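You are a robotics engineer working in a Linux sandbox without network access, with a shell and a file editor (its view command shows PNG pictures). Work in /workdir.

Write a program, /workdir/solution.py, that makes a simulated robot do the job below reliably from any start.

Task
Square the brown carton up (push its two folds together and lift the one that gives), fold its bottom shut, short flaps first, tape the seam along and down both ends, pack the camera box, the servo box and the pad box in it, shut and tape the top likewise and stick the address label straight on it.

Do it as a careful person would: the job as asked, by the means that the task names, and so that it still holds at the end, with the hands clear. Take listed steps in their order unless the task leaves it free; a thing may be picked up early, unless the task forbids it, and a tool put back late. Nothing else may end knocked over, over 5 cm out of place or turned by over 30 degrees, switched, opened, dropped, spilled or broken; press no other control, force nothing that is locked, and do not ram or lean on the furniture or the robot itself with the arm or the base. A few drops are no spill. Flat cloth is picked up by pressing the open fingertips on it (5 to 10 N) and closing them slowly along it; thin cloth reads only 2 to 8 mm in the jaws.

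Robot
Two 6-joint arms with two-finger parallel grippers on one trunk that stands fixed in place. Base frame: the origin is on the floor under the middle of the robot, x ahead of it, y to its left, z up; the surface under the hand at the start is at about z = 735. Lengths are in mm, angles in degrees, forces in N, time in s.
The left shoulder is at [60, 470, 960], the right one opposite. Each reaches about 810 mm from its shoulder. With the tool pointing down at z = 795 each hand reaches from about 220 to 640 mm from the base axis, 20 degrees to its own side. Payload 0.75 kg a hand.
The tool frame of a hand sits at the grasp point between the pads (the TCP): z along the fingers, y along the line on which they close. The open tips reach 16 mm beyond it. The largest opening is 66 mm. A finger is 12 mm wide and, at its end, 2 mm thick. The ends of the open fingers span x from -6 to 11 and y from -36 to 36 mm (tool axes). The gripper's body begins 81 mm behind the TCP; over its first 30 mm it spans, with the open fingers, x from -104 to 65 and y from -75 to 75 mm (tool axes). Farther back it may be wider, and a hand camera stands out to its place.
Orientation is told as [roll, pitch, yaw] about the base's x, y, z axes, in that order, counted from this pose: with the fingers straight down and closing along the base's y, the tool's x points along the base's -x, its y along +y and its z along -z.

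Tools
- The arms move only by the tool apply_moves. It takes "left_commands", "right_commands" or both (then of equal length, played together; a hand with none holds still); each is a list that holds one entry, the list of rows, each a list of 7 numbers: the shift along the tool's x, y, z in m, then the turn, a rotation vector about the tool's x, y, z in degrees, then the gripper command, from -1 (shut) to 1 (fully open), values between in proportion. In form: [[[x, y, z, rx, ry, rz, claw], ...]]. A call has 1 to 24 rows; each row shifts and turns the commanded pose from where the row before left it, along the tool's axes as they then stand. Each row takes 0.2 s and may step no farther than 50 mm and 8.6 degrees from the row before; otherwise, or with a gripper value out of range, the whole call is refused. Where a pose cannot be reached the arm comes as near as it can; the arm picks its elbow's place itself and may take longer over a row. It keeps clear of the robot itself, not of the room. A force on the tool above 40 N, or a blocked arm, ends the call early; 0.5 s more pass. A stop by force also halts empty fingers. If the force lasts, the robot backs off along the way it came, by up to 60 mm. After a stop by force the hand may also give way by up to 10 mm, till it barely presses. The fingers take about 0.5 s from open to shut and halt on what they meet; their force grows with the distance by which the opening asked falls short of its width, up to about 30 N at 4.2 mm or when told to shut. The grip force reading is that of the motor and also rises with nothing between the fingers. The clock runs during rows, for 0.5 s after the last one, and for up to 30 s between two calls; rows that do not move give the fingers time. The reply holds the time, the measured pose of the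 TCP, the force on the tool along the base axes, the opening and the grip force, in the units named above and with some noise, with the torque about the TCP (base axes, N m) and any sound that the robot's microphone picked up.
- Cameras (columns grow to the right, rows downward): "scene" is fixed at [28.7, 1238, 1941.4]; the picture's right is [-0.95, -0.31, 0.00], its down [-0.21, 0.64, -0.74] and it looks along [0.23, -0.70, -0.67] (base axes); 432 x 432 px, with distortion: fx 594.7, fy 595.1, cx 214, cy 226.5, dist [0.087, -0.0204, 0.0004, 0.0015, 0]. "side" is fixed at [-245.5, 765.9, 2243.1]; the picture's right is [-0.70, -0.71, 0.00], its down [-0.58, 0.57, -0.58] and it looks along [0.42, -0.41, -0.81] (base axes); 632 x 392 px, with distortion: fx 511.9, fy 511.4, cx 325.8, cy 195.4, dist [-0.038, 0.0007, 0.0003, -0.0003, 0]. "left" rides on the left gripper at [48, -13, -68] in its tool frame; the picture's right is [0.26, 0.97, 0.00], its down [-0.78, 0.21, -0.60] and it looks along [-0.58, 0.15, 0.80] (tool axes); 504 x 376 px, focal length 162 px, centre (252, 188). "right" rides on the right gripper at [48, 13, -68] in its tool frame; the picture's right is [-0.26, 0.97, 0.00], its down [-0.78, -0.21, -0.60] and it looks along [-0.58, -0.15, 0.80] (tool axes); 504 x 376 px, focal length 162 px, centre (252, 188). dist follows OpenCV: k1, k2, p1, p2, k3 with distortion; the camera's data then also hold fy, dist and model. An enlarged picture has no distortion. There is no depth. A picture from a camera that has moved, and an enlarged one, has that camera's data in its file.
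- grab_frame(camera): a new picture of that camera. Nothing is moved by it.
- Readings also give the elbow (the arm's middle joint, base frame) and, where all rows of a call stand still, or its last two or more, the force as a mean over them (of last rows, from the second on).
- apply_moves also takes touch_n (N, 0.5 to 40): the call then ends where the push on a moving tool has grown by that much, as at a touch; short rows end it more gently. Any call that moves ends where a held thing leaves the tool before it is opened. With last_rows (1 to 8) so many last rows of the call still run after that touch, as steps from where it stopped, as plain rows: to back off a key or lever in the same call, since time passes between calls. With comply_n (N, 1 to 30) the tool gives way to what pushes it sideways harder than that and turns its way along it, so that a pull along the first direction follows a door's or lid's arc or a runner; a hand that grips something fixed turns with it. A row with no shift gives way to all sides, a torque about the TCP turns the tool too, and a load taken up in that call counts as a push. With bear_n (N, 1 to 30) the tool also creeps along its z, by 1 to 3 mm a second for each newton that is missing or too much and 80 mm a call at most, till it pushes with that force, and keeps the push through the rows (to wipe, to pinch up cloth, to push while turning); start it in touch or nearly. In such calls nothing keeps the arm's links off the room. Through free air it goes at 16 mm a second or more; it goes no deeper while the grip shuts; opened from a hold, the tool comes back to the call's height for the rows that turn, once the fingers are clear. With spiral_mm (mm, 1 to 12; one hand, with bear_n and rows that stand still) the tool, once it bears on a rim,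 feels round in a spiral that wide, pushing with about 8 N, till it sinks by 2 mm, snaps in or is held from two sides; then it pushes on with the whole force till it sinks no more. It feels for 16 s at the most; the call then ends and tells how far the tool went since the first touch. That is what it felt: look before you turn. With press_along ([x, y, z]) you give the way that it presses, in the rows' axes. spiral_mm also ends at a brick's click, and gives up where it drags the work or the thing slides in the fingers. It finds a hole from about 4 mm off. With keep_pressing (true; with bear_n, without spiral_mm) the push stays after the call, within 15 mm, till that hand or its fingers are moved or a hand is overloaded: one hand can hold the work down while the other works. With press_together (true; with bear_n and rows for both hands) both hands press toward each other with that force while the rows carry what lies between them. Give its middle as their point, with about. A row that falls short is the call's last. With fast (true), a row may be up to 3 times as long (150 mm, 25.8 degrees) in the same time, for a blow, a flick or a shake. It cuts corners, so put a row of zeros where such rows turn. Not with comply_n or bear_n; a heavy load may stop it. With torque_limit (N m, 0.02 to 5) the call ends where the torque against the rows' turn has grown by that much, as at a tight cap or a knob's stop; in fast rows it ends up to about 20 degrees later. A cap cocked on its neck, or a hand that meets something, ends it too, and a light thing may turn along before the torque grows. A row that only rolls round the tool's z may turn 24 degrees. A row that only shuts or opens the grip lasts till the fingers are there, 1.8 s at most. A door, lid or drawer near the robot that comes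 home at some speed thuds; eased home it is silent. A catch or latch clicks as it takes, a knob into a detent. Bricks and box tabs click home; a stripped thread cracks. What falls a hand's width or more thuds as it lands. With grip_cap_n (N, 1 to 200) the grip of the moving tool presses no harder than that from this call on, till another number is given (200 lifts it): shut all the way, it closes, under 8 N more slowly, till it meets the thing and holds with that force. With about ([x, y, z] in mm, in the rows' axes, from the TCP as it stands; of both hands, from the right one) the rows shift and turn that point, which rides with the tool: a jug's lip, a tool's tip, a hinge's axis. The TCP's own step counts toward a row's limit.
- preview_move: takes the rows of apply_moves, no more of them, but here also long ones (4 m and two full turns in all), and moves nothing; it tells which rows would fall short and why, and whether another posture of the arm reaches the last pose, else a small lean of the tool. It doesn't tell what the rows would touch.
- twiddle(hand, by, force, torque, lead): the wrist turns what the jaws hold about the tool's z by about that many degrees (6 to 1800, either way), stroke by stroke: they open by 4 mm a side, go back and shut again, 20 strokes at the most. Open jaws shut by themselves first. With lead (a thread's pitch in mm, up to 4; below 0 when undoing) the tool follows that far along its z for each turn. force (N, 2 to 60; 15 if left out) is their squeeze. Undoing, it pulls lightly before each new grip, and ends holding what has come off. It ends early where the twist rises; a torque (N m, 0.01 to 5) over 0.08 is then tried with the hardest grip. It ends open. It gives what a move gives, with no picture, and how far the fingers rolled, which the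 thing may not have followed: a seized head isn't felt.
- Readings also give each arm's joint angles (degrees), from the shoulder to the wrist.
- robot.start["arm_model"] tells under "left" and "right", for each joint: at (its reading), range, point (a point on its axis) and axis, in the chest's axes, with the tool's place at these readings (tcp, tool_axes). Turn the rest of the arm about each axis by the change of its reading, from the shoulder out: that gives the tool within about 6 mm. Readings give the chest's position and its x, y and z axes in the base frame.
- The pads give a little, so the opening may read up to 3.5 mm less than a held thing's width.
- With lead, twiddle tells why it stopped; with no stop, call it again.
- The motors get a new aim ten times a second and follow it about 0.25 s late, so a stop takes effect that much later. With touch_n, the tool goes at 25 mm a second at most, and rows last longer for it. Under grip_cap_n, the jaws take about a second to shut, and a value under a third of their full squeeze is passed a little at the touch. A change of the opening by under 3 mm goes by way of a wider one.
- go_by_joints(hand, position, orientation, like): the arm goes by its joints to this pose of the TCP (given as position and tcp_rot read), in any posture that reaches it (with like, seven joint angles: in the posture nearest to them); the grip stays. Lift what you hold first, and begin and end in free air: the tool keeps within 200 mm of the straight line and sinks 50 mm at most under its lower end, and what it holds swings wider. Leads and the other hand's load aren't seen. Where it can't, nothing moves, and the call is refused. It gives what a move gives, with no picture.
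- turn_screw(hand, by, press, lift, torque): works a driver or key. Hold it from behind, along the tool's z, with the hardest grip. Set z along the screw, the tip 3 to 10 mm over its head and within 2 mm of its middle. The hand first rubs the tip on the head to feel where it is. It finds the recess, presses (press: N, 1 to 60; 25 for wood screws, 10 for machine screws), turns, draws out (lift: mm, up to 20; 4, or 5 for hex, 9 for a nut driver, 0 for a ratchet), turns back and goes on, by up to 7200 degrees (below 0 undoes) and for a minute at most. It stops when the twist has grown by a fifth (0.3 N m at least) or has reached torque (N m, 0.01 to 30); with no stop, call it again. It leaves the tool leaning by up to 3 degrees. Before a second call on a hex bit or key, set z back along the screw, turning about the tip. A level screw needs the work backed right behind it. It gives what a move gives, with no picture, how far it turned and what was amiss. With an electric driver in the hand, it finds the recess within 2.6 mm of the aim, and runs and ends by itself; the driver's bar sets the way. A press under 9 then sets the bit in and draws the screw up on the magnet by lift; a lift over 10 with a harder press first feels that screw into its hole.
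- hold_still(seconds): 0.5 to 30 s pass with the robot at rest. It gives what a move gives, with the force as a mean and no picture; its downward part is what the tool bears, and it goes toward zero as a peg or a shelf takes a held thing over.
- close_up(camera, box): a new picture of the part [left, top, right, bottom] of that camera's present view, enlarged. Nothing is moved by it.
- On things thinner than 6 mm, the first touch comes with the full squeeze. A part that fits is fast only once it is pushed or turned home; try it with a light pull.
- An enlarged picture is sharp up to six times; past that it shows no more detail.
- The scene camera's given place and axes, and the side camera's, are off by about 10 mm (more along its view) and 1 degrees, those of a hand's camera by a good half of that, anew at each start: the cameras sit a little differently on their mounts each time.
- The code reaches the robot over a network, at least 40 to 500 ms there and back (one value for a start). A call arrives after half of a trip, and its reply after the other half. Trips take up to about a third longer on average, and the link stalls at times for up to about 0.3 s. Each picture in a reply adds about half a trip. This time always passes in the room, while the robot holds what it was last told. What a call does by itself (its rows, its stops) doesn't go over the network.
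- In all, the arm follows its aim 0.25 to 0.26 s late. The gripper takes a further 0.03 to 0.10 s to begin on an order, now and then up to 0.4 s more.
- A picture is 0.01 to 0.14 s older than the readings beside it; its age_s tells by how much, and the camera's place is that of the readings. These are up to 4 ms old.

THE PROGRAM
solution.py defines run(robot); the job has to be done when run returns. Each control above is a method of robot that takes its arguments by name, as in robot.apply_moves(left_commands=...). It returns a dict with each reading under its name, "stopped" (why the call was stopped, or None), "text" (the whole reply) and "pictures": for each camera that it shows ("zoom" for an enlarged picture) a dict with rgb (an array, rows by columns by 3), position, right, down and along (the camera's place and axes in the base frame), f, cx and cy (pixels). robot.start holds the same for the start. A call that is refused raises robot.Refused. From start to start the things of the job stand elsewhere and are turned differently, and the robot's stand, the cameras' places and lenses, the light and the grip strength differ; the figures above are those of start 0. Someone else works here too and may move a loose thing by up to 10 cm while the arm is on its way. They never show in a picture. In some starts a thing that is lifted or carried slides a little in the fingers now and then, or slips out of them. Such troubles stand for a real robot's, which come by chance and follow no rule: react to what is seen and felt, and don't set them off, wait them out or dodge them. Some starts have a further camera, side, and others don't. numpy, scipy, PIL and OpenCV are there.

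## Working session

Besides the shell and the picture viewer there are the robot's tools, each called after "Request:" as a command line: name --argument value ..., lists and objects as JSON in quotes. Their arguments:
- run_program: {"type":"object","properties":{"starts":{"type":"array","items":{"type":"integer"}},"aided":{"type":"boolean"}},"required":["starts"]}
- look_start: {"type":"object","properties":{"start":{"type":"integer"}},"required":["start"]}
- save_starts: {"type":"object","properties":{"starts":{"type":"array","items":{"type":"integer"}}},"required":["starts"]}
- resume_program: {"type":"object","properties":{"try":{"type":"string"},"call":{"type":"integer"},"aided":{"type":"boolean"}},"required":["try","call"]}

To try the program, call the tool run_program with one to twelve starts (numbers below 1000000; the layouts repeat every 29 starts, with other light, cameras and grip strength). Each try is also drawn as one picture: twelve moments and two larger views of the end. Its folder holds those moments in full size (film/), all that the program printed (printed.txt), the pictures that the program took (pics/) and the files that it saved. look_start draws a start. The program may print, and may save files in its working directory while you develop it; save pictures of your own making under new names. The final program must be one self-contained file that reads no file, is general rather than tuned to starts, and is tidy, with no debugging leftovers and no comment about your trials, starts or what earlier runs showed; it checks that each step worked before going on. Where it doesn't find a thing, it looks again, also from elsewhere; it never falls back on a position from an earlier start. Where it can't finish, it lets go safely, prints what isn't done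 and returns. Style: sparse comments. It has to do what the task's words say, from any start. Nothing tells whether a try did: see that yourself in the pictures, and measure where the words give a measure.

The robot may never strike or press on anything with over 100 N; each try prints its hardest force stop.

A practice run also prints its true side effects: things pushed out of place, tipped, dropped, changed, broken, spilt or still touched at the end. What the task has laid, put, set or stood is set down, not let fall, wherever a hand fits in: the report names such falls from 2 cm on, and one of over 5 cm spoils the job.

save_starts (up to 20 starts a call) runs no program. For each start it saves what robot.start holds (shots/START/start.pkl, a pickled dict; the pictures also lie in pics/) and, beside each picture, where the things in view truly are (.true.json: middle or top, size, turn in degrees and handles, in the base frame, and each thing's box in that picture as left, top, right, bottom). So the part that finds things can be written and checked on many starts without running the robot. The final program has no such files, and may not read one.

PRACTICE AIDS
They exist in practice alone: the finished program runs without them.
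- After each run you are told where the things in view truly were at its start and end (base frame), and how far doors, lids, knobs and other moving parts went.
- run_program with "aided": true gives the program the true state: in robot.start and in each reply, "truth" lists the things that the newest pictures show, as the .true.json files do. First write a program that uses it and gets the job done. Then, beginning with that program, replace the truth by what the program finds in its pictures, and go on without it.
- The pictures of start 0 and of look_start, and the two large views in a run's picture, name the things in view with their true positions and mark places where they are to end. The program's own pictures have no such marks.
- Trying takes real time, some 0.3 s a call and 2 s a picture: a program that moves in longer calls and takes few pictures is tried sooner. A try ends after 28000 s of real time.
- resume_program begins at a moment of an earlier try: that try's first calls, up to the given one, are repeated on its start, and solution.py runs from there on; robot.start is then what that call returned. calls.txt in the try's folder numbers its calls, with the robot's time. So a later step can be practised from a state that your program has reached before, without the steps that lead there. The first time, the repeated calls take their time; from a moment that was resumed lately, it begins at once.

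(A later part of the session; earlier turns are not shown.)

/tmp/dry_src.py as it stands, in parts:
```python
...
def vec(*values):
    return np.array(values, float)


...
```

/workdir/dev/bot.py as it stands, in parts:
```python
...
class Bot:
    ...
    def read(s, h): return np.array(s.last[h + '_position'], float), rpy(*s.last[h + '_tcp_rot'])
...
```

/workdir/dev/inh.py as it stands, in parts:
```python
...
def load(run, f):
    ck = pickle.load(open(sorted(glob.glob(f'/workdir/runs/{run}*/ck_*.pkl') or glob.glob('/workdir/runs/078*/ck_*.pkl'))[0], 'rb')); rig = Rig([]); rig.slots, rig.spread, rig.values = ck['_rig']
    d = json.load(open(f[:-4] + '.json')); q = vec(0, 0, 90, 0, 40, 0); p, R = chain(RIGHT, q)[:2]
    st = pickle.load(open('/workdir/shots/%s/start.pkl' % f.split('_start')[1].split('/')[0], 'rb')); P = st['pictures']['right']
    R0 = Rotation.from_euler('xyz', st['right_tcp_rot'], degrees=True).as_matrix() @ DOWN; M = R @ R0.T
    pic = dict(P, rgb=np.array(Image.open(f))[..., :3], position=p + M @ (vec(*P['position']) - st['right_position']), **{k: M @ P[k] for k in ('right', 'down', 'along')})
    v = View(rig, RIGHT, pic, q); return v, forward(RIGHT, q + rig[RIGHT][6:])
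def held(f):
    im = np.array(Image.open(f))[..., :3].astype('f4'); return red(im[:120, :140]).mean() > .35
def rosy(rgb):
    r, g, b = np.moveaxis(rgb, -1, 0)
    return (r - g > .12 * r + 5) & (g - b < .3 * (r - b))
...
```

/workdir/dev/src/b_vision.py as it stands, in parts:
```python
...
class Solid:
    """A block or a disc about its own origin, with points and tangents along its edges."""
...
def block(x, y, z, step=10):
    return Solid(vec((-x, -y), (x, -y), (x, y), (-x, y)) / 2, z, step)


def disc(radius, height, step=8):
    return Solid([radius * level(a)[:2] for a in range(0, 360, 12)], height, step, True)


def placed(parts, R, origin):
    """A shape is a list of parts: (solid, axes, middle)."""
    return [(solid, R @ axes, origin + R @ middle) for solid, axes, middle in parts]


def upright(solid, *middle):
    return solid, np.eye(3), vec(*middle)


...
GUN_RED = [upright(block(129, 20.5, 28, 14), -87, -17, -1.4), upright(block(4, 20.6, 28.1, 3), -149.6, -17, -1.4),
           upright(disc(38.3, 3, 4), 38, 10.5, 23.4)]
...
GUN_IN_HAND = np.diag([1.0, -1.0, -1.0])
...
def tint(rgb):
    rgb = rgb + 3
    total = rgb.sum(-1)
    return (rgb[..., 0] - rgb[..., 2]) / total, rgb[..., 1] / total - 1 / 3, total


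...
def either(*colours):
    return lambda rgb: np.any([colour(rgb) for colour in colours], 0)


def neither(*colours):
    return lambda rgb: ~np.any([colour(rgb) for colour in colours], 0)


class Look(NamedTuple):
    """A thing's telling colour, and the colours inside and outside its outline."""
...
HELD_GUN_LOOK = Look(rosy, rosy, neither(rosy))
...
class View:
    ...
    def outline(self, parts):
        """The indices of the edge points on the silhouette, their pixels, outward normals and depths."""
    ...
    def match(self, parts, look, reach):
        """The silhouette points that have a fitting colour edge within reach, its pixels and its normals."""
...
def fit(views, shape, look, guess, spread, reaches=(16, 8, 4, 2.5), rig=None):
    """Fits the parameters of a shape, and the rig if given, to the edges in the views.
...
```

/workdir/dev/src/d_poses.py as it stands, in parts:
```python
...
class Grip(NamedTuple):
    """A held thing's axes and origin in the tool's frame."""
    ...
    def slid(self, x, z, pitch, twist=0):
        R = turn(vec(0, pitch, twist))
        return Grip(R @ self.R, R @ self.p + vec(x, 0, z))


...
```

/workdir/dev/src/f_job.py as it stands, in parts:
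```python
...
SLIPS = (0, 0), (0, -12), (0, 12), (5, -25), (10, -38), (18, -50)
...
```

View /tmp/m.png

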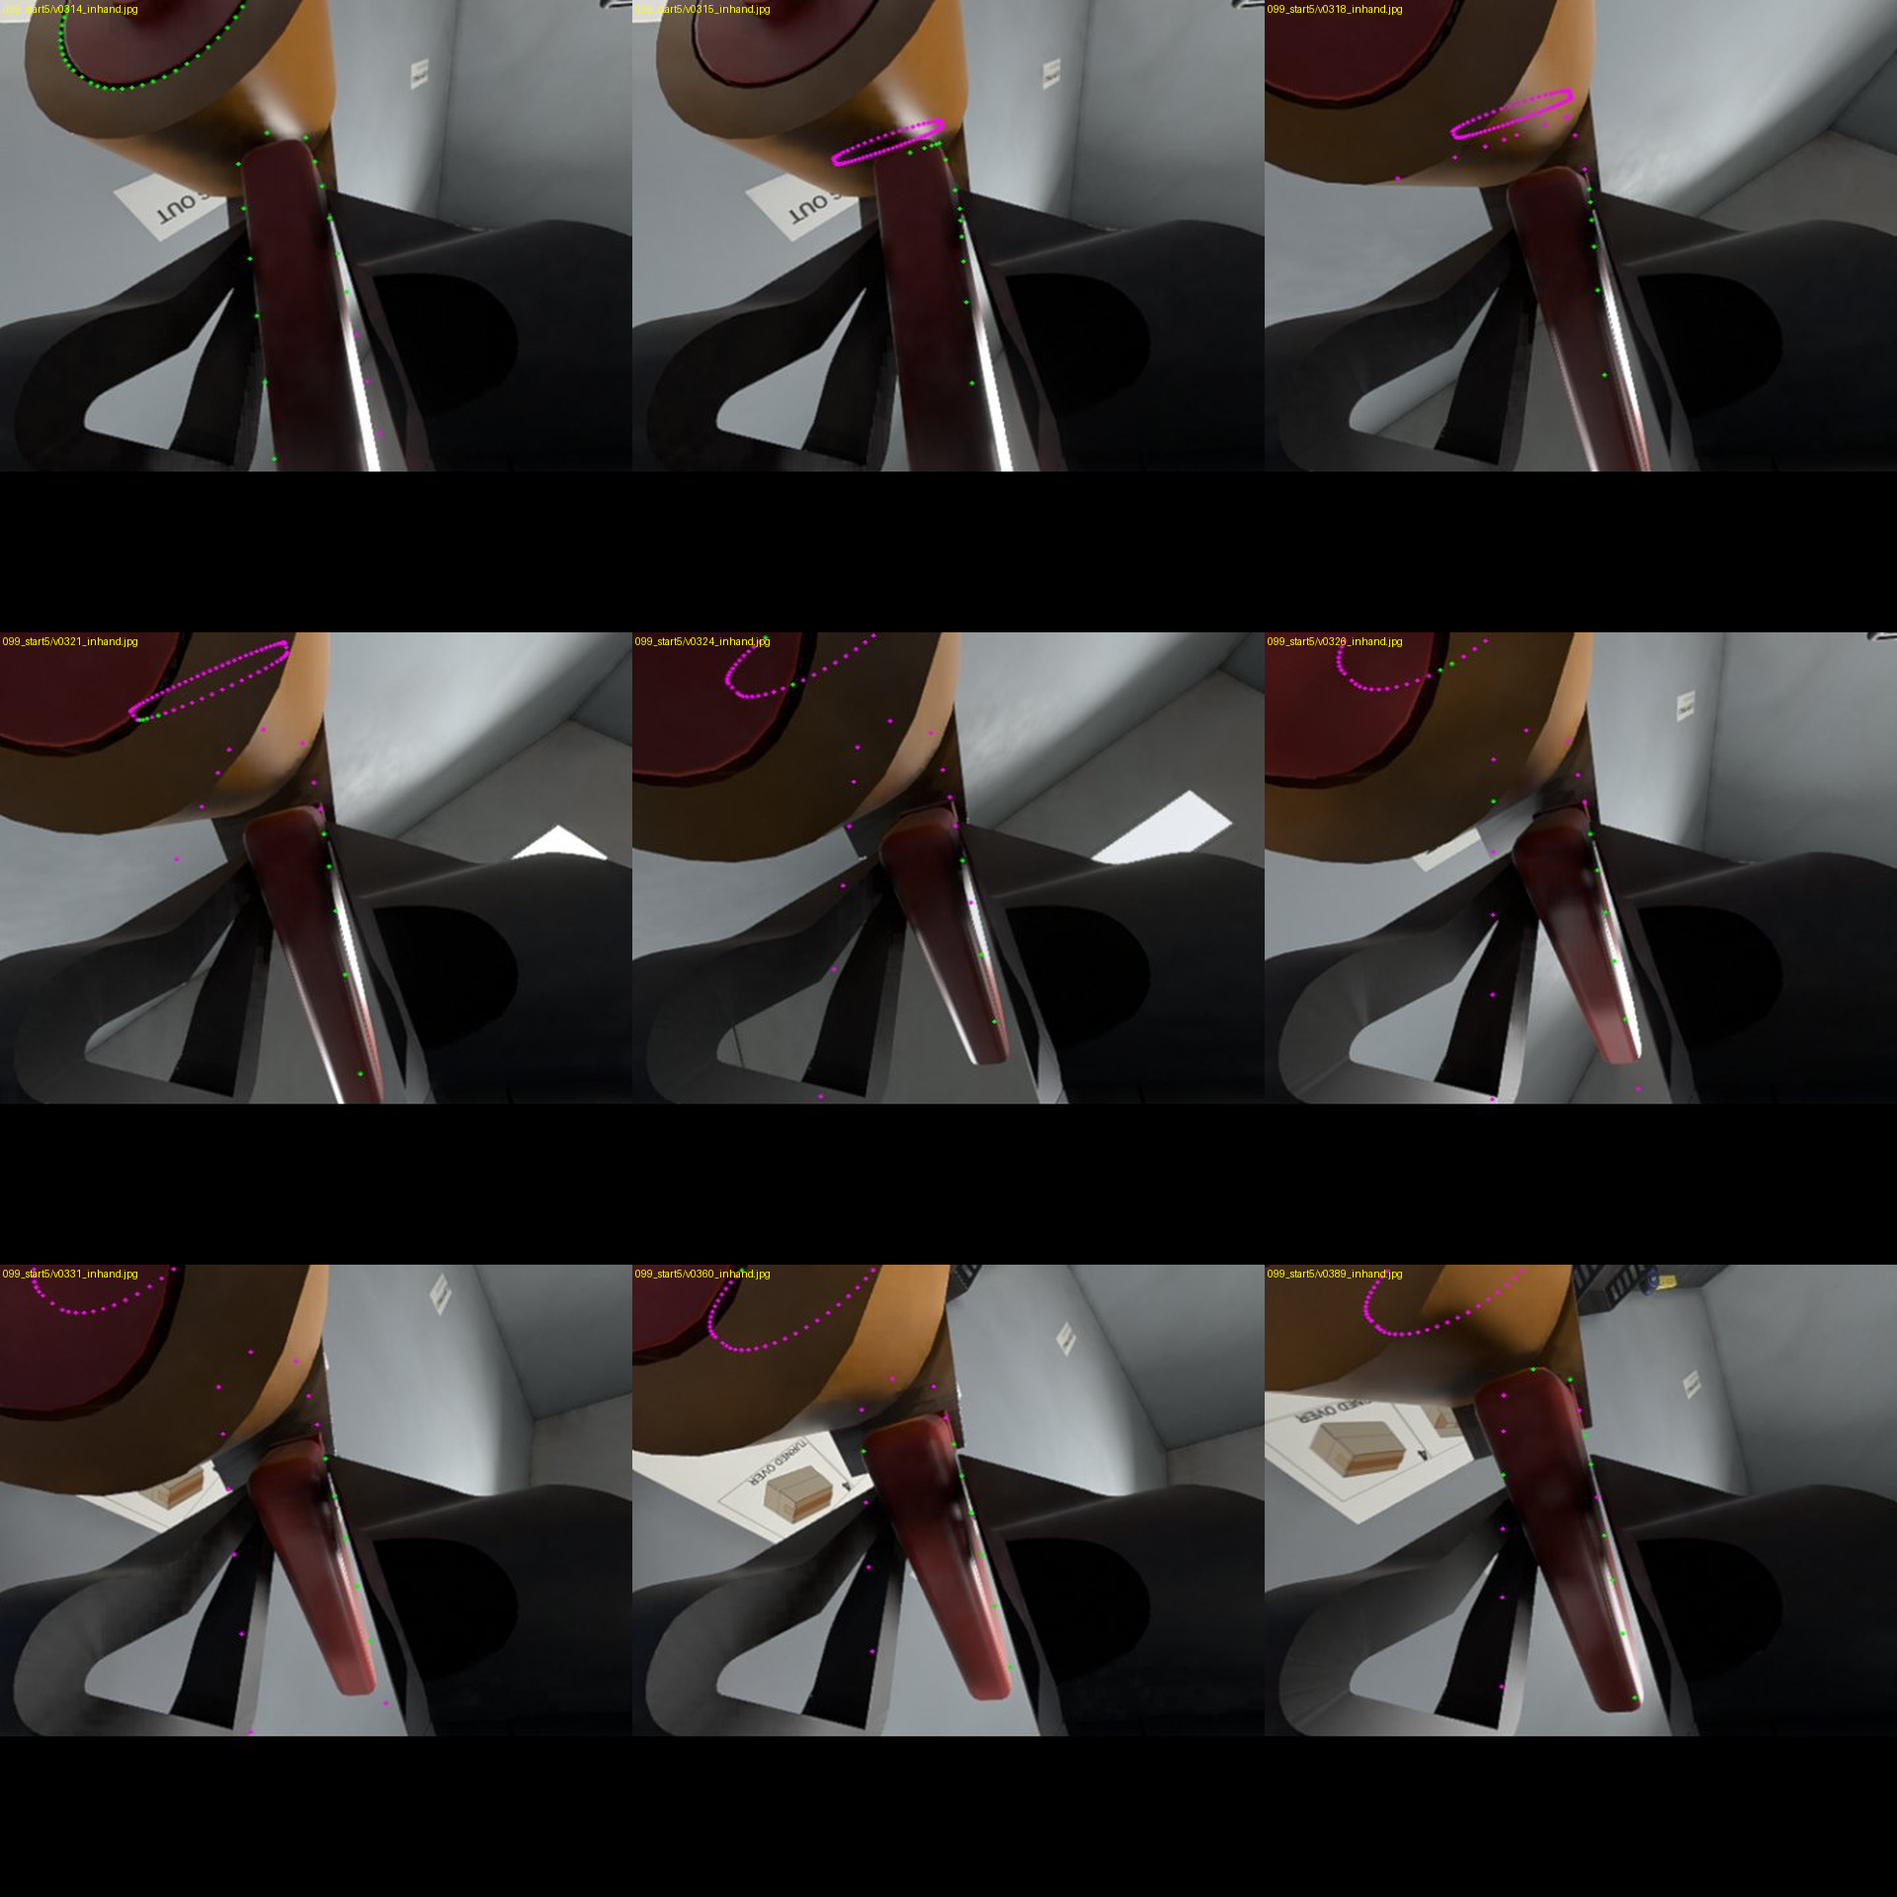

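```bash
cd /workdir; ls runs/101_start5/pics | head -20; cat runs/101_start5/pics/$(ls runs/101_start5/pics | grep right.json | head -1); ls runs | tail -40; cat dev/inh.py | head -60
```

```text
375_right.json
375_right.png
377_right.json
377_right.png
378_zoom.json
378_zoom.png
379_zoom.json
379_zoom.png
383_right.json
383_right.png
384_zoom.json
384_zoom.png
385_zoom.json
385_zoom.png
387_right.json
387_right.png
388_zoom.json
388_zoom.png
389_zoom.json
389_zoom.png
{"position": [515.7, -205.9, 970.3], "right": [-0.5558, 0.4228, 0.7157], "down": [0.1415, -0.8003, 0.5827], "along": [0.8192, 0.4251, 0.3849], "f": 161.6, "cx": 252.0, "cy": 188.0, "age_s": 0.055}088_start10
089_start1
089_start10
089_start12
089_start16
089_start2
089_start4
089_start5
089_start6
089_start8
089_start9
090_start5
091_start12
092_start16
093_start10
093_start12
093_start5
093_start6
093_start8
093_start9
094_start12
095_start0
095_start11
095_start13
095_start14
095_start15
095_start17
095_start18
095_start3
095_start34
095_start5
095_start6
095_start7
096_start15
096_start5
097_start5
098_start5
099_start5
100_start5
101_start5
import glob, json, pickle, sys
from PIL import Image
exec(''.join(open(f).read() for f in sorted(glob.glob('/workdir/dev/src/[a-e]_*.py'))))
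np.set_printoptions(precision=1, suppress=True, linewidth=200)
def load(run, f):
    ck = pickle.load(open(sorted(glob.glob(f'/workdir/runs/{run}*/ck_*.pkl') or glob.glob('/workdir/runs/078*/ck_*.pkl'))[0], 'rb')); rig = Rig([]); rig.slots, rig.spread, rig.values = ck['_rig']
    d = json.load(open(f[:-4] + '.json')); q = vec(0, 0, 90, 0, 40, 0); p, R = chain(RIGHT, q)[:2]
    st = pickle.load(open('/workdir/shots/%s/start.pkl' % f.split('_start')[1].split('/')[0], 'rb')); P = st['pictures']['right']
    R0 = Rotation.from_euler('xyz', st['right_tcp_rot'], degrees=True).as_matrix() @ DOWN; M = R @ R0.T
    pic = dict(P, rgb=np.array(Image.open(f))[..., :3], position=p + M @ (vec(*P['position']) - st['right_position']), **{k: M @ P[k] for k in ('right', 'down', 'along')})
    v = View(rig, RIGHT, pic, q); return v, forward(RIGHT, q + rig[RIGHT][6:])
def held(f):
    im = np.array(Image.open(f))[..., :3].astype('f4'); return red(im[:120, :140]).mean() > .35
def rosy(rgb):
    r, g, b = np.moveaxis(rgb, -1, 0)
    return (r - g > .12 * r + 5) & (g - b < .3 * (r - b))
if __name__ == '__main__':
  ims = []
  for run in sys.argv[1:]:
    for f in sorted(glob.glob(f'/workdir/runs/{run}*/pics/*_right.png')):
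        if not held(f): continue
        v, tool = load(run, f); out = []
        look = Look(rosy, rosy, neither(rosy))
        for parts in ([upright(block(129, 20.5, 28, 20), -87, -17, -1.4), upright(block(4, 20.6, 28.1, 3), -149.6, -17, -1.4), upright(disc(38.3, 3, 4), 38, 10.5, 23.4)],
                      [upright(block(129, 19.5, 27, 20), -87, -17, -1.4), upright(block(4, 19.6, 27.1, 3), -149.6, -17, -1.4), upright(disc(37.3, 3, 4), 38, 10.5, 23.4)],
                      [upright(block(129, 19.5, 27, 14), -87, -17, -1.4), upright(block(4, 19.6, 27.1, 3), -149.6, -17, -1.4), upright(disc(38.3, 3, 4), 38, 10.5, 23.4)]):
            shape = lambda x: placed(placed(parts, *GUN_GRIPPED.slid(*x)), tool.R, tool.p)
            x, s = fit([v], shape, look, (0, 0, 0, 0), (6, 3, 6, 3), (12, 8, 4, 2, 1)); out.append('%-26s %2d' % (x, s[0] * 100))
        print(run, f[-13:-10], *out)
        im = v.rgb.astype('u1').copy(); i, uv, n, z = v.outline(shape(x)); ok = v.match(shape(x), look, 2)[0]
        for j, p in zip(i, uv): cv2.circle(im, tuple((p * 16).astype(int).tolist()), 16, (0, 255, 0) if j in ok else (255, 0, 255), -1, cv2.LINE_AA, 4)
        ims.append(im[:, :340])
  ims = ims[:12] + [0 * ims[0]] * (12 - len(ims)); Image.fromarray(np.vstack([np.hstack(ims[i:i + 4]) for i in (0, 4, 8)])).save('/tmp/m.png')
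```

```bash
cd /workdir; cat > dev/inh2.py <<'E'
import sys; sys.argv, args = sys.argv[:1], sys.argv[1:]
exec(open('/workdir/dev/inh.py').read().split("if __name__")[0])
def overlay(v, parts, look):
    im = cv2.resize(v.rgb.astype('u1'), None, fx=1.5, fy=1.5, interpolation=cv2.INTER_CUBIC); i, uv, n, z = v.outline(parts); ok, edge, _ = v.match(parts, look, 2)
    for j, p in zip(i, uv): cv2.circle(im, tuple((((p + .5) * 1.5 - .5) * 16).astype(int).tolist()), 24, (0, 255, 0) if j in ok else (255, 0, 255), -1, cv2.LINE_AA, 4)
    return im[:, :520]
G0 = Grip(GUN_IN_HAND, -GUN_IN_HAND @ vec(-35, -16.5, 0))
if __name__ == '__main__':
    ims = []
    fs = [f for f in sorted(glob.glob('/workdir/runs/101*/pics/*_right.png')) if held(f)]
    for f in fs[:8]:
        v, tool = load('101', f)
        shape = lambda x: placed(placed(GUN_RED, *G0.slid(*x)), tool.R, tool.p)
        out = []
        for p in (0, -12):
            x, s = fit([v], shape, HELD_GUN_LOOK, (8, -5, p, 0), (6, 3, 6, 3), (12, 8, 4, 2, 1)); out.append((s[0], x))
        print(f[-13:], *['%s %.2f' % (x, s) for s, x in out])
        ims.append(overlay(v, shape(max(out, key=lambda o: o[0])[1]), HELD_GUN_LOOK))
    Image.fromarray(np.vstack([np.hstack(ims[i:i + 4]) for i in (0, 4)])).save('/tmp/m.png')
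E
python3 dev/inh2.py
```

```text
375_right.png [ 6.  -5.8 -9.4 -0.3] 0.88 [ 6.  -5.7 -9.5 -0.3] 0.88
377_right.png [ 6.  -6.  -9.3 -0.2] 0.88 [ 6.  -5.9 -9.4 -0.3] 0.88
383_right.png [ 8.9 -7.   5.6 -6.7] 0.60 [10.7 -7.7 -5.5 -6.6] 0.49
387_right.png [ 13.3  -5.4 -11.4  -2.1] 0.91 [ 13.3  -5.4 -11.4  -2.1] 0.92
395_right.png [12.6 -6.7 -3.3  3.3] 0.82 [ 13.6  -5.  -12.    2.3] 0.64
398_right.png [12.8 -6.2 -3.6  3.2] 0.80 [ 13.6  -5.2 -11.8   2.3] 0.73
429_right.png [12.2 -6.  -1.9  2.7] 0.63 [12.4 -6.1 -9.9 -1.4] 0.69Traceback (most recent call last):
  File "/workdir/dev/inh2.py", line 19, in <module>
    Image.fromarray(np.vstack([np.hstack(ims[i:i + 4]) for i in (0, 4)])).save('/tmp/m.png')
                    ~~~~~~~~~^^^^^^^^^^^^^^^^^^^^^^^^^^^^^^^^^^^^^^^^^^^
    return _nx.concatenate(arrs, 0, dtype=dtype, casting=casting)
           ~~~~~~~~~~~~~~~^^^^^^^^^^^^^^^^^^^^^^^^^^^^^^^^^^^^^^^
ValueError: all the input array dimensions except for the concatenation axis must match exactly, but along dimension 1, the array at index 0 has size 2080 and the array at index 1 has size 1560
```

View /tmp/m.png

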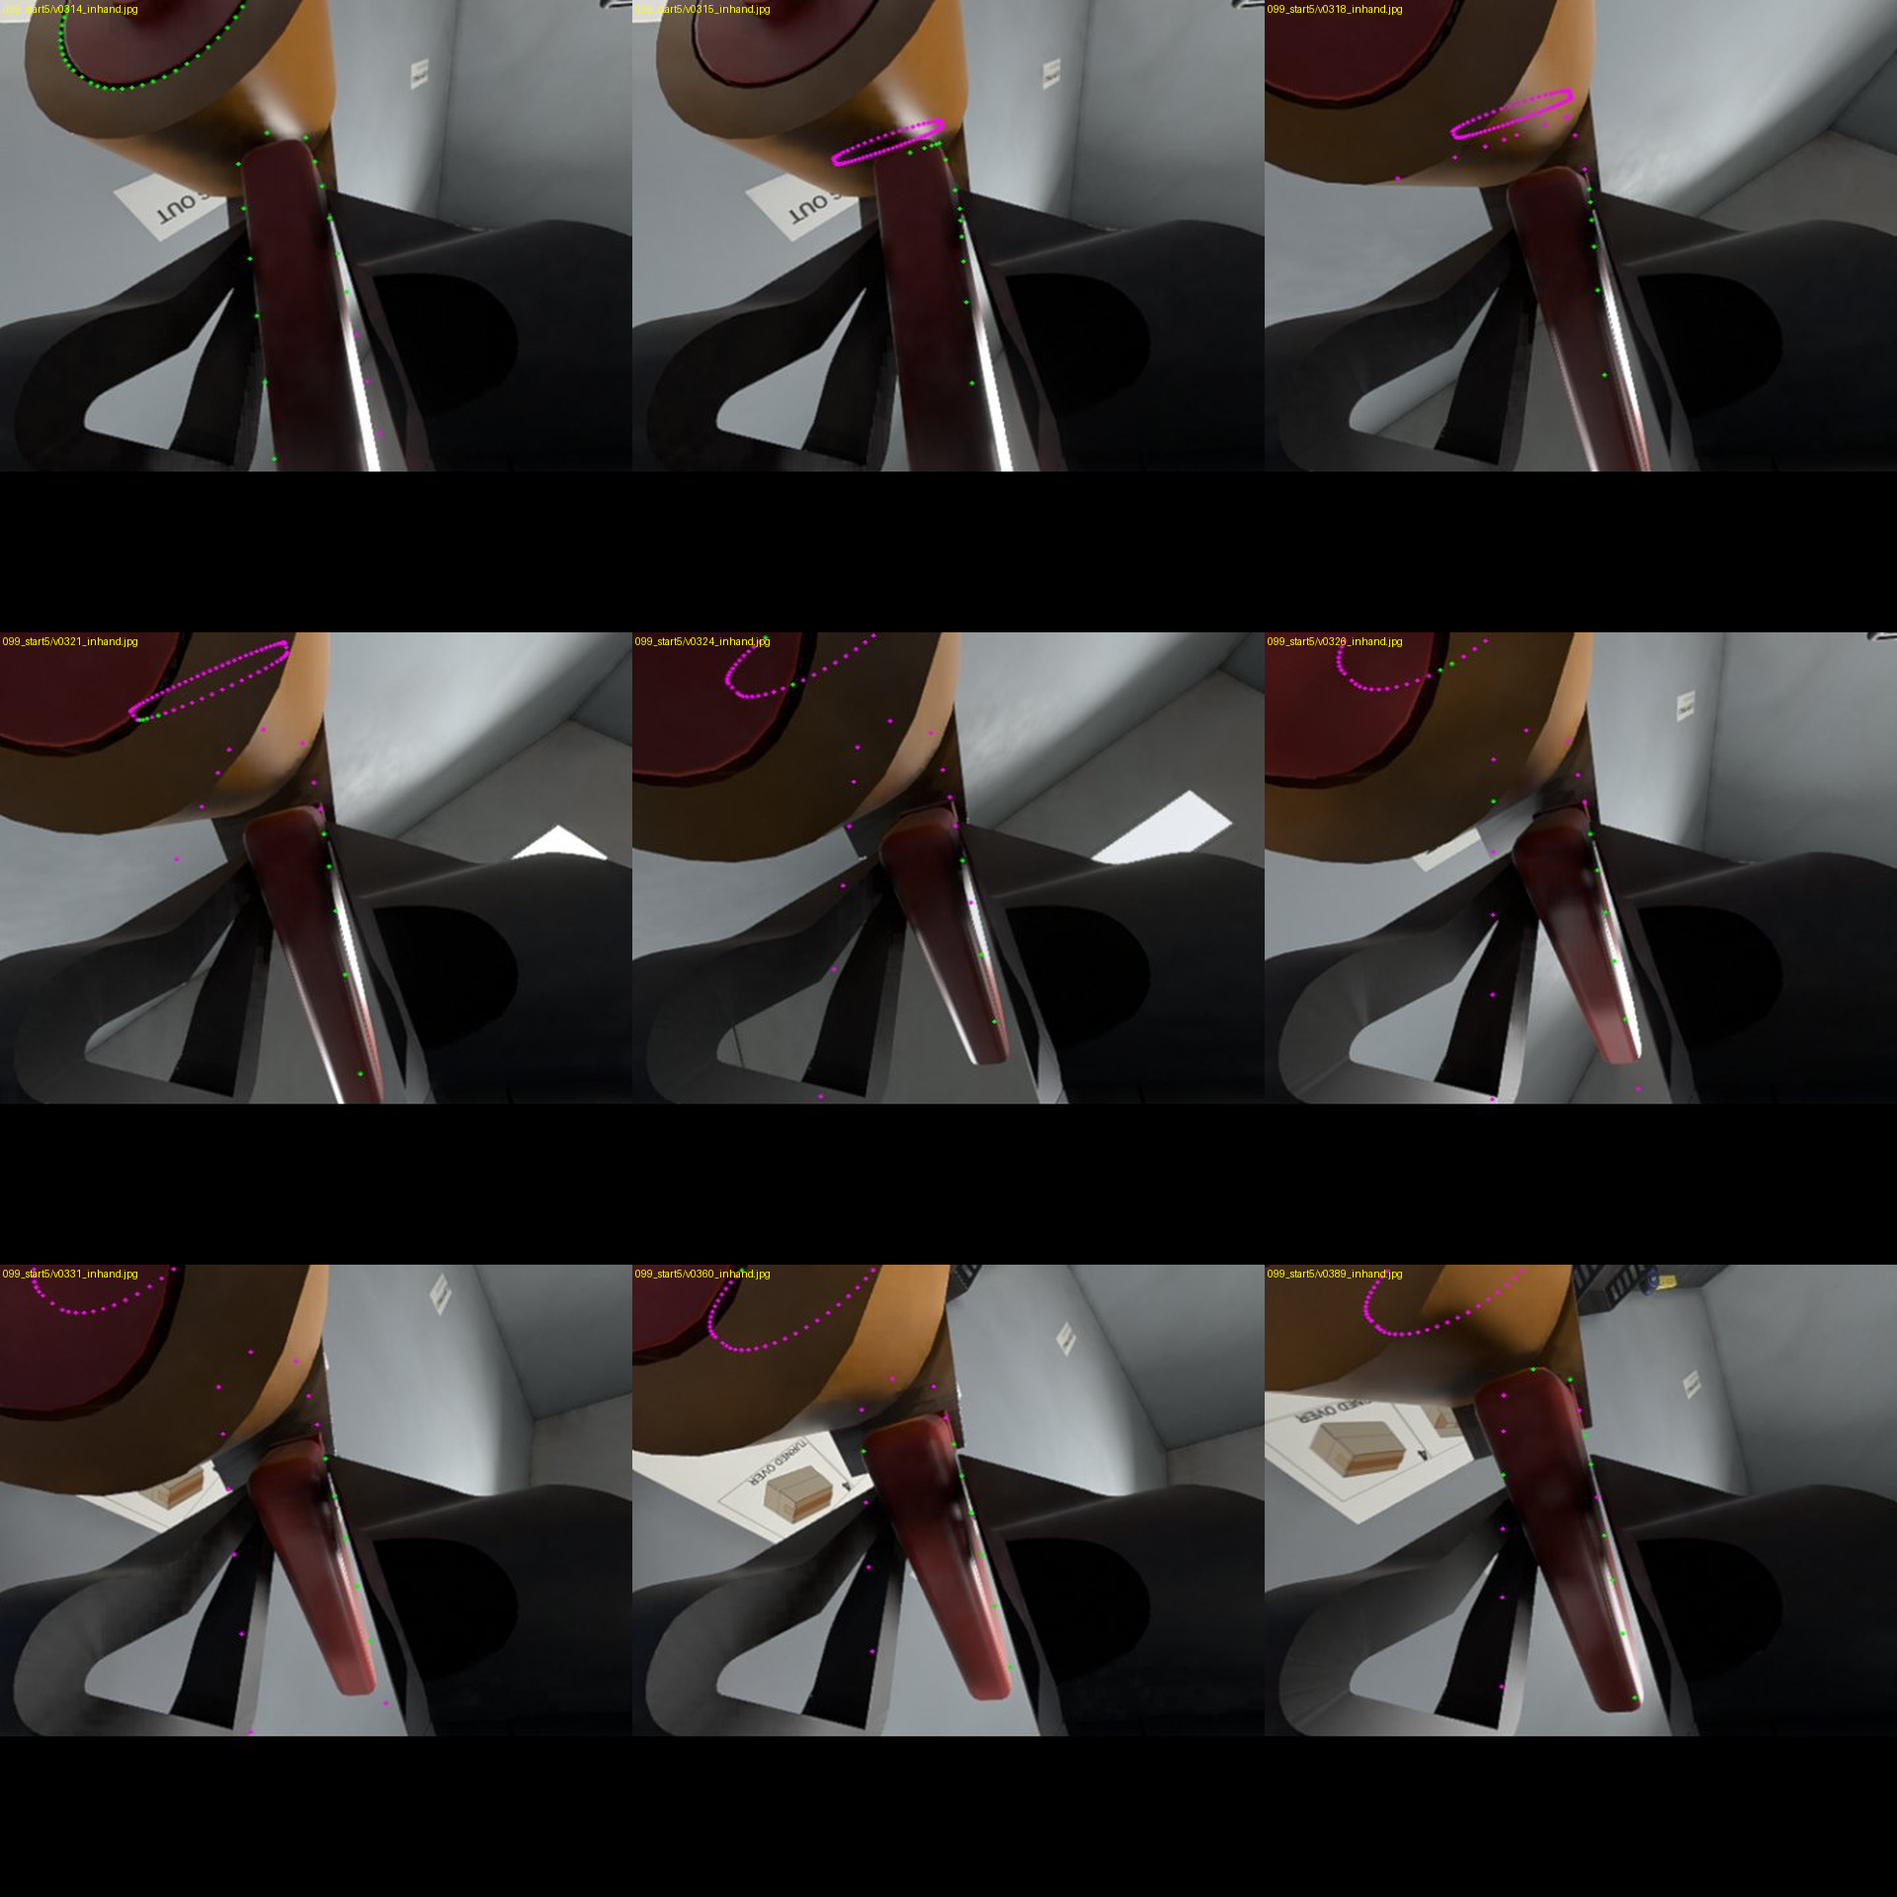

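```bash
cd /workdir; sed -i 's/    Image.fromarray(np.vstack(\[np.hstack(ims\[i:i + 4\]) for i in (0, 4)\]))/    Image.fromarray(np.hstack([ims[i] for i in (0, 3, 4)]))/' dev/inh2.py; python3 dev/inh2.py >/dev/null
```

```text
(no output)
```

View /tmp/m.png

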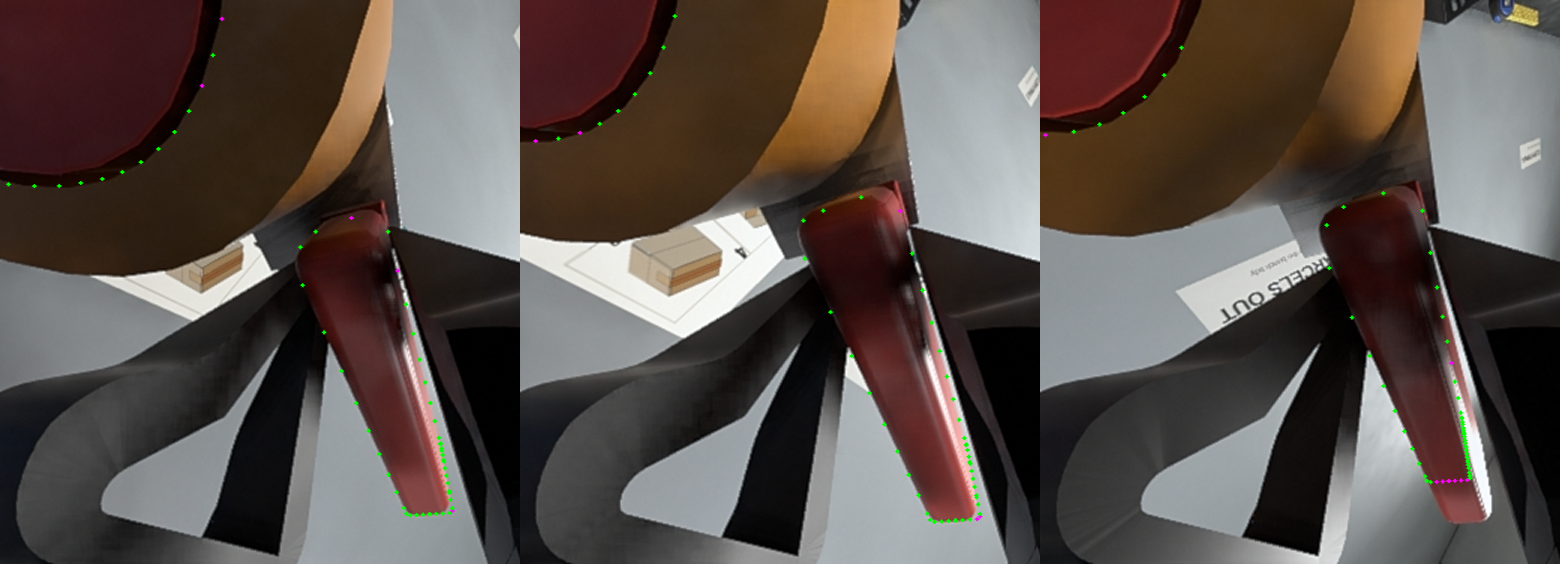

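```bash
cd /workdir; cat > dev/inh3.py <<'E'
exec(open('/workdir/dev/inh2.py').read().split("if __name__")[0].replace("exec(open('/workdir/dev/inh.py').read().split(\"", "exec(open('/workdir/dev/inh.py').read().split('if __name__')[0])\n#"))
E
python3 - <<'E'
import glob, numpy as np, pickle
from PIL import Image
exec(open('/workdir/dev/inh.py').read().split("if __name__")[0])
out=[]
for d in sorted(glob.glob('/workdir/runs/*')):
    n=int(d.split('/')[-1][:3])
    if n<78: continue
    fs=sorted(glob.glob(d+'/pics/*_right.png'))
    k=0
    for f in fs:
        im=np.array(Image.open(f))[...,:3].astype('f4')
        w=tint(im[:100,:200])[0]
        if (w>.1).mean()>.75 and rosy(im[170:260,215:265]).mean()>.3: out.append(f); k+=1
    print(d[-12:],len(fs),k,end=' | ')
pickle.dump(out,open('/tmp/held.pkl','wb')); print(len(out))
E
ls shots
```

```text
s/078_start0 0 0 | s/079_start0 0 0 | s/080_start0 0 0 | s/081_start0 0 0 | s/082_start0 0 0 | s/083_start0 0 0 | s/084_start0 0 0 | s/084_start1 0 0 | s/084_start3 0 0 | s/084_start4 0 0 | s/085_start0 0 0 | s/086_start9 0 0 | s/087_start1 0 0 | /087_start10 0 0 | /087_start16 0 0 | s/087_start4 0 0 | s/087_start5 0 0 | s/087_start6 0 0 | s/087_start8 0 0 | s/087_start9 0 0 | /088_start10 0 0 | s/089_start1 0 0 | /089_start10 0 0 | /089_start12 0 0 | /089_start16 0 0 | s/089_start2 0 0 | s/089_start4 0 0 | s/089_start5 0 0 | s/089_start6 0 0 | s/089_start8 0 0 | s/089_start9 0 0 | s/090_start5 21 12 | /091_start12 11 0 | /092_start16 5 2 | /093_start10 77 19 | /093_start12 27 0 | s/093_start5 66 22 | s/093_start6 73 13 | s/093_start8 73 11 | s/093_start9 62 7 | /094_start12 12 0 | s/095_start0 1 0 | /095_start11 1 0 | /095_start13 1 0 | /095_start14 1 0 | /095_start15 1 0 | /095_start17 1 0 | /095_start18 1 0 | s/095_start3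 1 0 | /095_start34 1 0 | s/095_start5 1 0 | s/095_start6 1 0 | s/095_start7 1 0 | /096_start15 39 10 | s/096_start5 41 16 | s/097_start5 20 18 | s/098_start5 2 0 | s/099_start5 39 37 | s/100_start5 35 27 | s/101_start5 15 15 | 209
0
1
10
11
12
13
14
15
16
17
18
2
3
4
5
6
7
8
9
```

```bash
cd /workdir; cat > dev/inh3.py <<'E'
import sys
exec(open('/workdir/dev/inh.py').read().split("if __name__")[0])
def overlay(v, parts, look):
    im = cv2.resize(v.rgb.astype('u1'), None, fx=1.2, fy=1.2, interpolation=cv2.INTER_CUBIC); i, uv, n, z = v.outline(parts); ok, edge, _ = v.match(parts, look, 1.5)
    for j, p in zip(i, uv): cv2.circle(im, tuple((((p + .5) * 1.2 - .5) * 16).astype(int).tolist()), 24, (0, 255, 0) if j in ok else (255, 0, 255), -1, cv2.LINE_AA, 4)
    return im[:, :420]
def mont(ims, cols=4):
    ims = ims + [0 * ims[0]] * (-len(ims) % cols); Image.fromarray(np.vstack([np.hstack(ims[i:i + cols]) for i in range(0, len(ims), cols)])).save('/tmp/m.png')
G0 = Grip(GUN_IN_HAND, -GUN_IN_HAND @ vec(-35, -16.5, 0))
HELD = pickle.load(open('/tmp/held.pkl', 'rb'))
def ld(f): return load(f.split('/')[3], f)
def warm(rgb):
    r, g, b = np.moveaxis(rgb, -1, 0)
    return r - b > .2 * r + 4
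WL = Look(warm, warm, neither(warm))
if __name__ == '__main__':
    ims = []
    fs = [f for f in HELD if '101_' in f][:5:2] + [f for f in HELD if '093_start6' in f][1:4] + [f for f in HELD if '093_start8' in f][1:3] + [f for f in HELD if '093_start10' in f][1:3] + [f for f in HELD if '093_start9' in f][1:3]
    for f in fs:
        v, tool = ld(f)
        shape = lambda x, parts=GUN_RED: placed(placed(parts, *G0.slid(*x)), tool.R, tool.p)
        x, s = max([fit([v], shape, HELD_GUN_LOOK, (4, -2, p, 0), (6, 3, 6, 1), (12, 8, 4, 2, 1)) for p in (0, -12)], key=lambda o: o[1][0])
        print(f[-32:], x, s.round(2))
        ims.append(overlay(v, shape(x, GUN_RED[:2] + [upright(disc(53, 58, 5), 38, 10.5, 0)]), WL))
    mont(ims)
E
python3 dev/inh3.py
```

```text
ns/101_start5/pics/375_right.png [ 6.  -5.5 -9.5 -0.3] [0.9]
ns/101_start5/pics/383_right.png [ 9.  -8.   7.1 -4.8] [0.7]
ns/101_start5/pics/391_right.png [12.9 -5.2 -4.2  2.3] [0.7]
ns/093_start6/pics/345_right.png [-0.2 -2.7 -2.9  1.3] [0.8]
ns/093_start6/pics/346_right.png [-0.2 -2.7 -2.8  1.3] [0.8]
ns/093_start6/pics/351_right.png [ 0.1 -2.6 -2.8  0.6] [0.9]
ns/093_start8/pics/378_right.png [ 0.9 -2.  -4.8  1.8] [0.9]
ns/093_start8/pics/384_right.png [ 1.2 -1.8 -4.8  1. ] [0.9]
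s/093_start10/pics/362_right.png [  2.1  -0.4 -10.1   0.4] [0.8]
s/093_start10/pics/363_right.png [  2.1  -0.4 -10.1   0.3] [0.9]
ns/093_start9/pics/409_right.png [-0.9 -0.7 -4.4  1.3] [0.8]
ns/093_start9/pics/410_right.png [-1.  -0.4 -4.5  1.1] [0.8]
```

View /tmp/m.png

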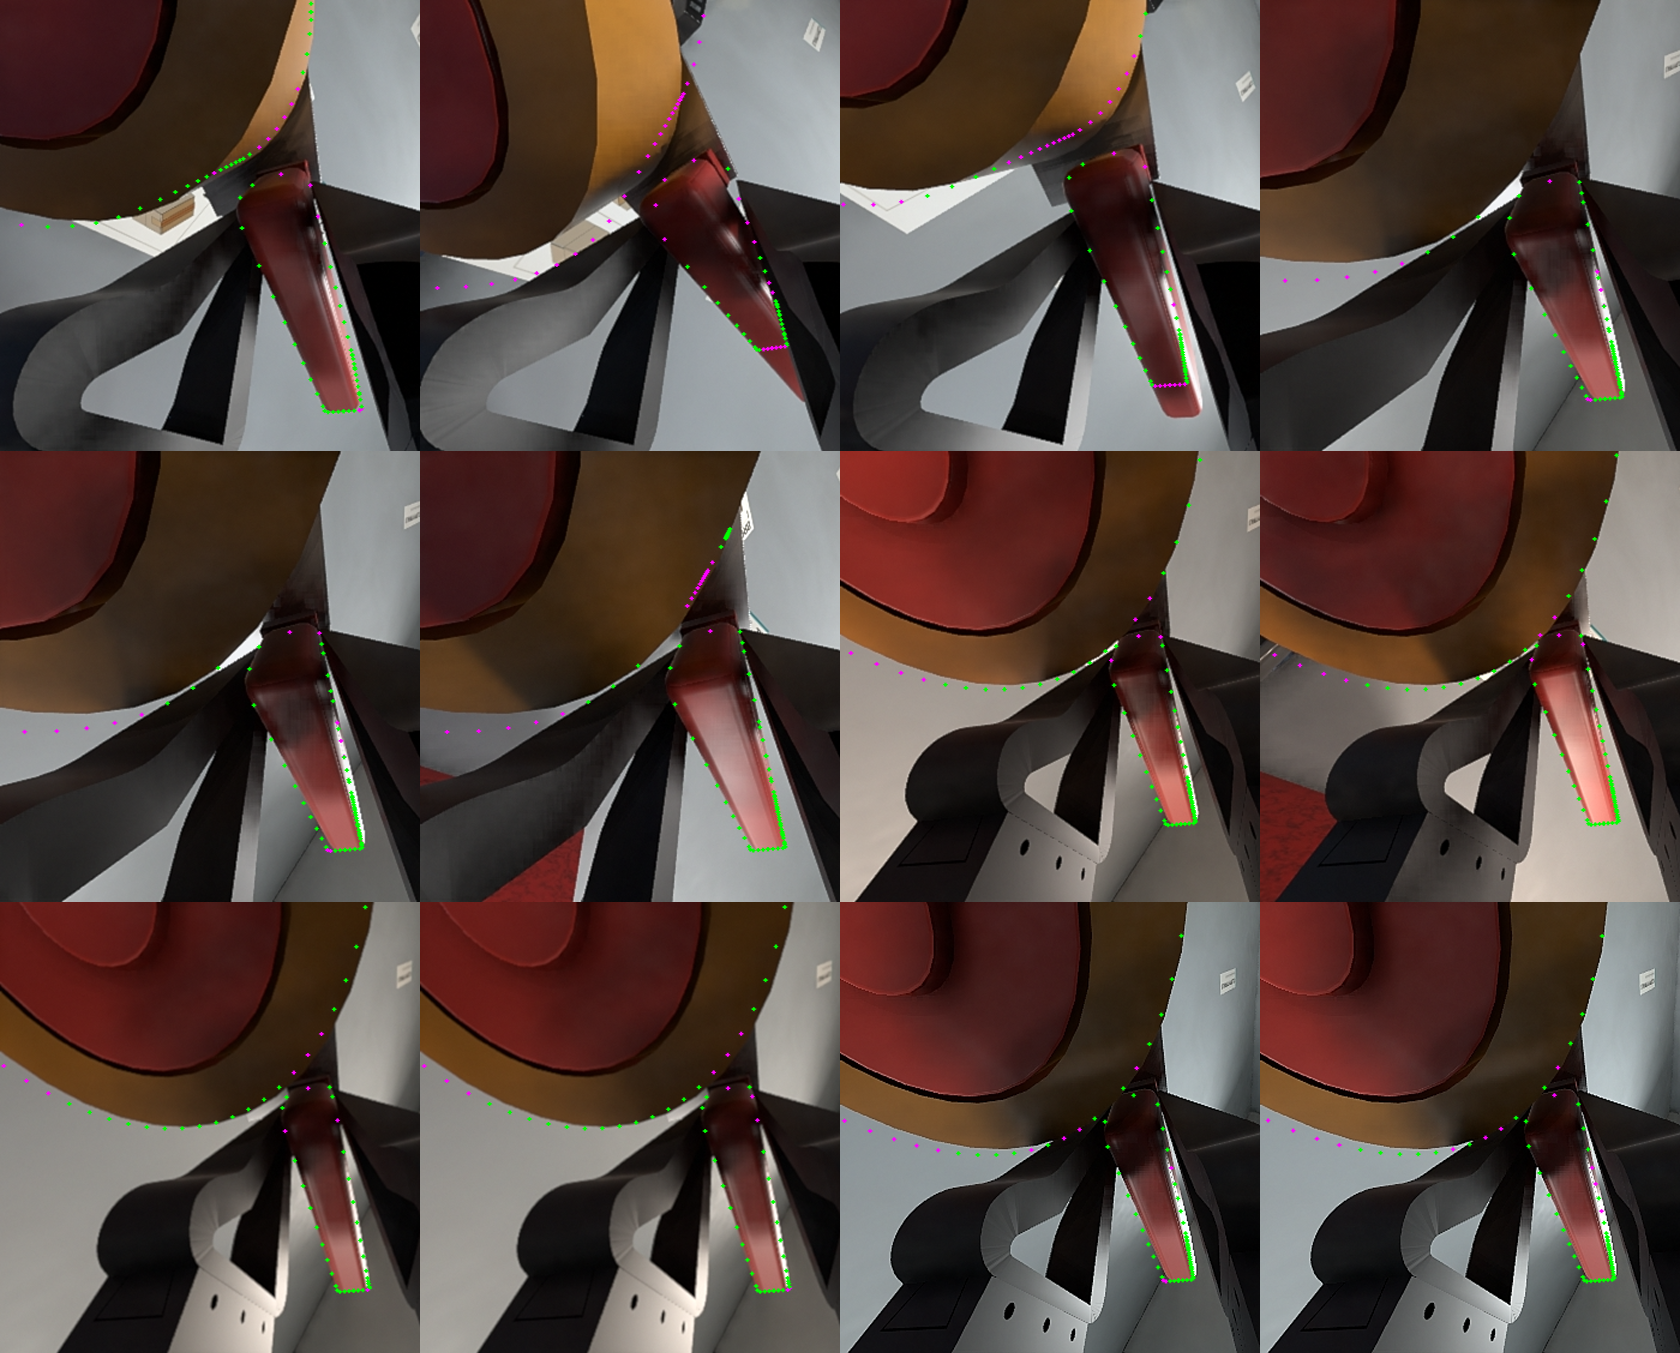

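```bash
cd /workdir; cat > dev/inh4.py <<'E'
exec(open('/workdir/dev/inh3.py').read().split("if __name__ == '__main__':\n    ims")[0])
def glare(rgb): return rgb.min(-1) > 215
warm = either(brown, rosy)
WL = Look(warm, warm, neither(warm, glare))
HANDLE = [upright(block(129, 20.5, 28, 14), -87, -17, -1.4), upright(block(2, 20.6, 1, 1.7), -150.6, -17, 12.2)]
if __name__ == '__main__':
    fs = [f for f in HELD if '101_' in f][:2] + [f for f in HELD if '093_start6' in f][1:8:2] + [f for f in HELD if '093_start8' in f][1:8:2] + [f for f in HELD if '093_start10' in f][1:8:2] + [f for f in HELD if '093_start9' in f][1:6:2] + [f for f in HELD if '096_start15' in f][:4]+ [f for f in HELD if '099_' in f][:3]
    for f in fs:
        v, tool = ld(f)
        shape = lambda x, parts=GUN_RED: placed(placed(parts, *G0.slid(*x)), tool.R, tool.p)
        x, s = max([fit([v], shape, HELD_GUN_LOOK, (a, 0, p, 0), (6, 3, 6, 1), (12, 8, 4, 2, 1)) for a, p in SLIPS], key=lambda o: o[1][0])
        base = disc(53, 50, 5)
        def roll(y):
            d = Solid.__new__(Solid); vars(d).update(vars(base)); k = vec(y[0] / 53, y[0] / 53, 1); d.points = base.points * k; d.corners = base.corners * k
            return shape(x, [upright(d, y[1], y[2], y[3])])
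        y, t = fit([v], roll, WL, (53, 38, 10.5, 0), (3, .3, .3, 3), (6, 4, 2, 1))
        print(f[-32:], x, s.round(2), y, (t * 100).round())
E
python3 dev/inh4.py
```

```text
Traceback (most recent call last):
  File "/workdir/dev/inh4.py", line 11, in <module>
    x, s = max([fit([v], shape, HELD_GUN_LOOK, (a, 0, p, 0), (6, 3, 6, 1), (12, 8, 4, 2, 1)) for a, p in SLIPS], key=lambda o: o[1][0])
                                                                                                         ^^^^^
NameError: name 'SLIPS' is not defined. Did you mean: 'FLAPS'?
```

```bash
cd /workdir; sed -i '2i SLIPS = (0, 0), (0, -12), (0, 12), (5, -25), (10, -38), (18, -50)' dev/inh4.py; python3 dev/inh4.py
```

```text
ns/101_start5/pics/375_right.png [ 6.  -4.9 -9.4 -0.4] [0.9] [54.4 37.9 10.5 -1.8] [87.]
ns/101_start5/pics/377_right.png [ 5.9 -5.5 -9.4 -0.3] [0.9] [54.3 38.  10.5 -2.1] [87.]
ns/093_start6/pics/345_right.png [ 0.7 -1.8  0.4  1.8] [0.8] [52.4 38.  10.5 -0.2] [40.]
ns/093_start6/pics/351_right.png [ 0.1 -2.7 -2.7  0.7] [1.] [53.2 38.  10.5 -0.7] [35.]
ns/093_start6/pics/370_right.png [ 2.8 -3.2 -3.3  0.1] [0.8] [53.3 37.9 10.6 -1.9] [69.]
ns/093_start6/pics/636_right.png [ 0.1 -0.8 -7.5  1. ] [0.9] [52.6 37.7 10.8 -2.3] [83.]
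ns/093_start8/pics/378_right.png [ 0.9 -2.1 -4.6  1.9] [0.9] [52.6 37.8 10.6  0.4] [82.]
ns/093_start8/pics/390_right.png [ 3.3 -2.4 -5.8  1.4] [0.9] [52.6 37.9 10.6  0.3] [80.]
ns/093_start8/pics/694_right.png [-0.2 -3.  -4.4  1.7] [0.9] [52.9 37.8 10.6  0.4] [86.]
ns/093_start8/pics/700_right.png [ 0.  -2.5 -4.6  0.6] [0.9] [53.8 37.9 10.5  0.3] [82.]
s/093_start10/pics/362_right.png [  2.1  -0.3 -10.1   0.4] [0.8] [54.7 38.  10.4 -0.1] [91.]
s/093_start10/pics/367_right.png [  1.7   0.2 -10.1   0.6] [0.8] [54.6 38.  10.4  0.5] [91.]
s/093_start10/pics/373_right.png [  2.1   0.1 -10.   -0.1] [0.8] [55.1 38.1 10.4 -0.1] [74.]
s/093_start10/pics/379_right.png [  1.9   0.5 -10.3  -0.3] [0.8] [55.4 38.1 10.4  0.3] [67.]
ns/093_start9/pics/409_right.png [ 0.1  3.5 -0.4  1.4] [0.8] [52.3 37.8 10.6  2.3] [62.]
ns/093_start9/pics/415_right.png [-1.   0.8 -5.  -0.3] [0.9] [54.3 38.  10.5  0.9] [59.]
ns/093_start9/pics/434_right.png [ 1.1  0.5 -3.3 -0. ] [0.9] [54.  37.9 10.5  0.6] [95.]
s/096_start15/pics/113_right.png [-1.1  0.3 -6.7 -0.6] [0.9] [55.2 38.  10.5  0.2] [71.]
s/096_start15/pics/116_right.png [-1.   1.  -7.6 -0.8] [0.9] [55.3 37.9 10.5  0.5] [80.]
s/096_start15/pics/132_right.png [ 16.1  -0.9 -45.7  -1.1] [0.9] [56.3 38.  10.5  0.2] [57.]
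s/096_start15/pics/134_right.png [ 16.3  -2.7 -46.6  -1.3] [1.] [55.8 38.  10.4  0.1] [57.]
ns/099_start5/pics/356_right.png [ 17.1   2.4 -49.1  -2. ] [0.9] [55.4 38.  10.4  0.3] [86.]
ns/099_start5/pics/357_right.png [ 17.1   2.3 -49.   -2. ] [0.9] [55.4 38.  10.4  0.2] [85.]
ns/099_start5/pics/360_right.png [ 10.1   0.6 -12.4   2.9] [0.8] [53.9 37.9 10.6 -2.6] [44.]
```

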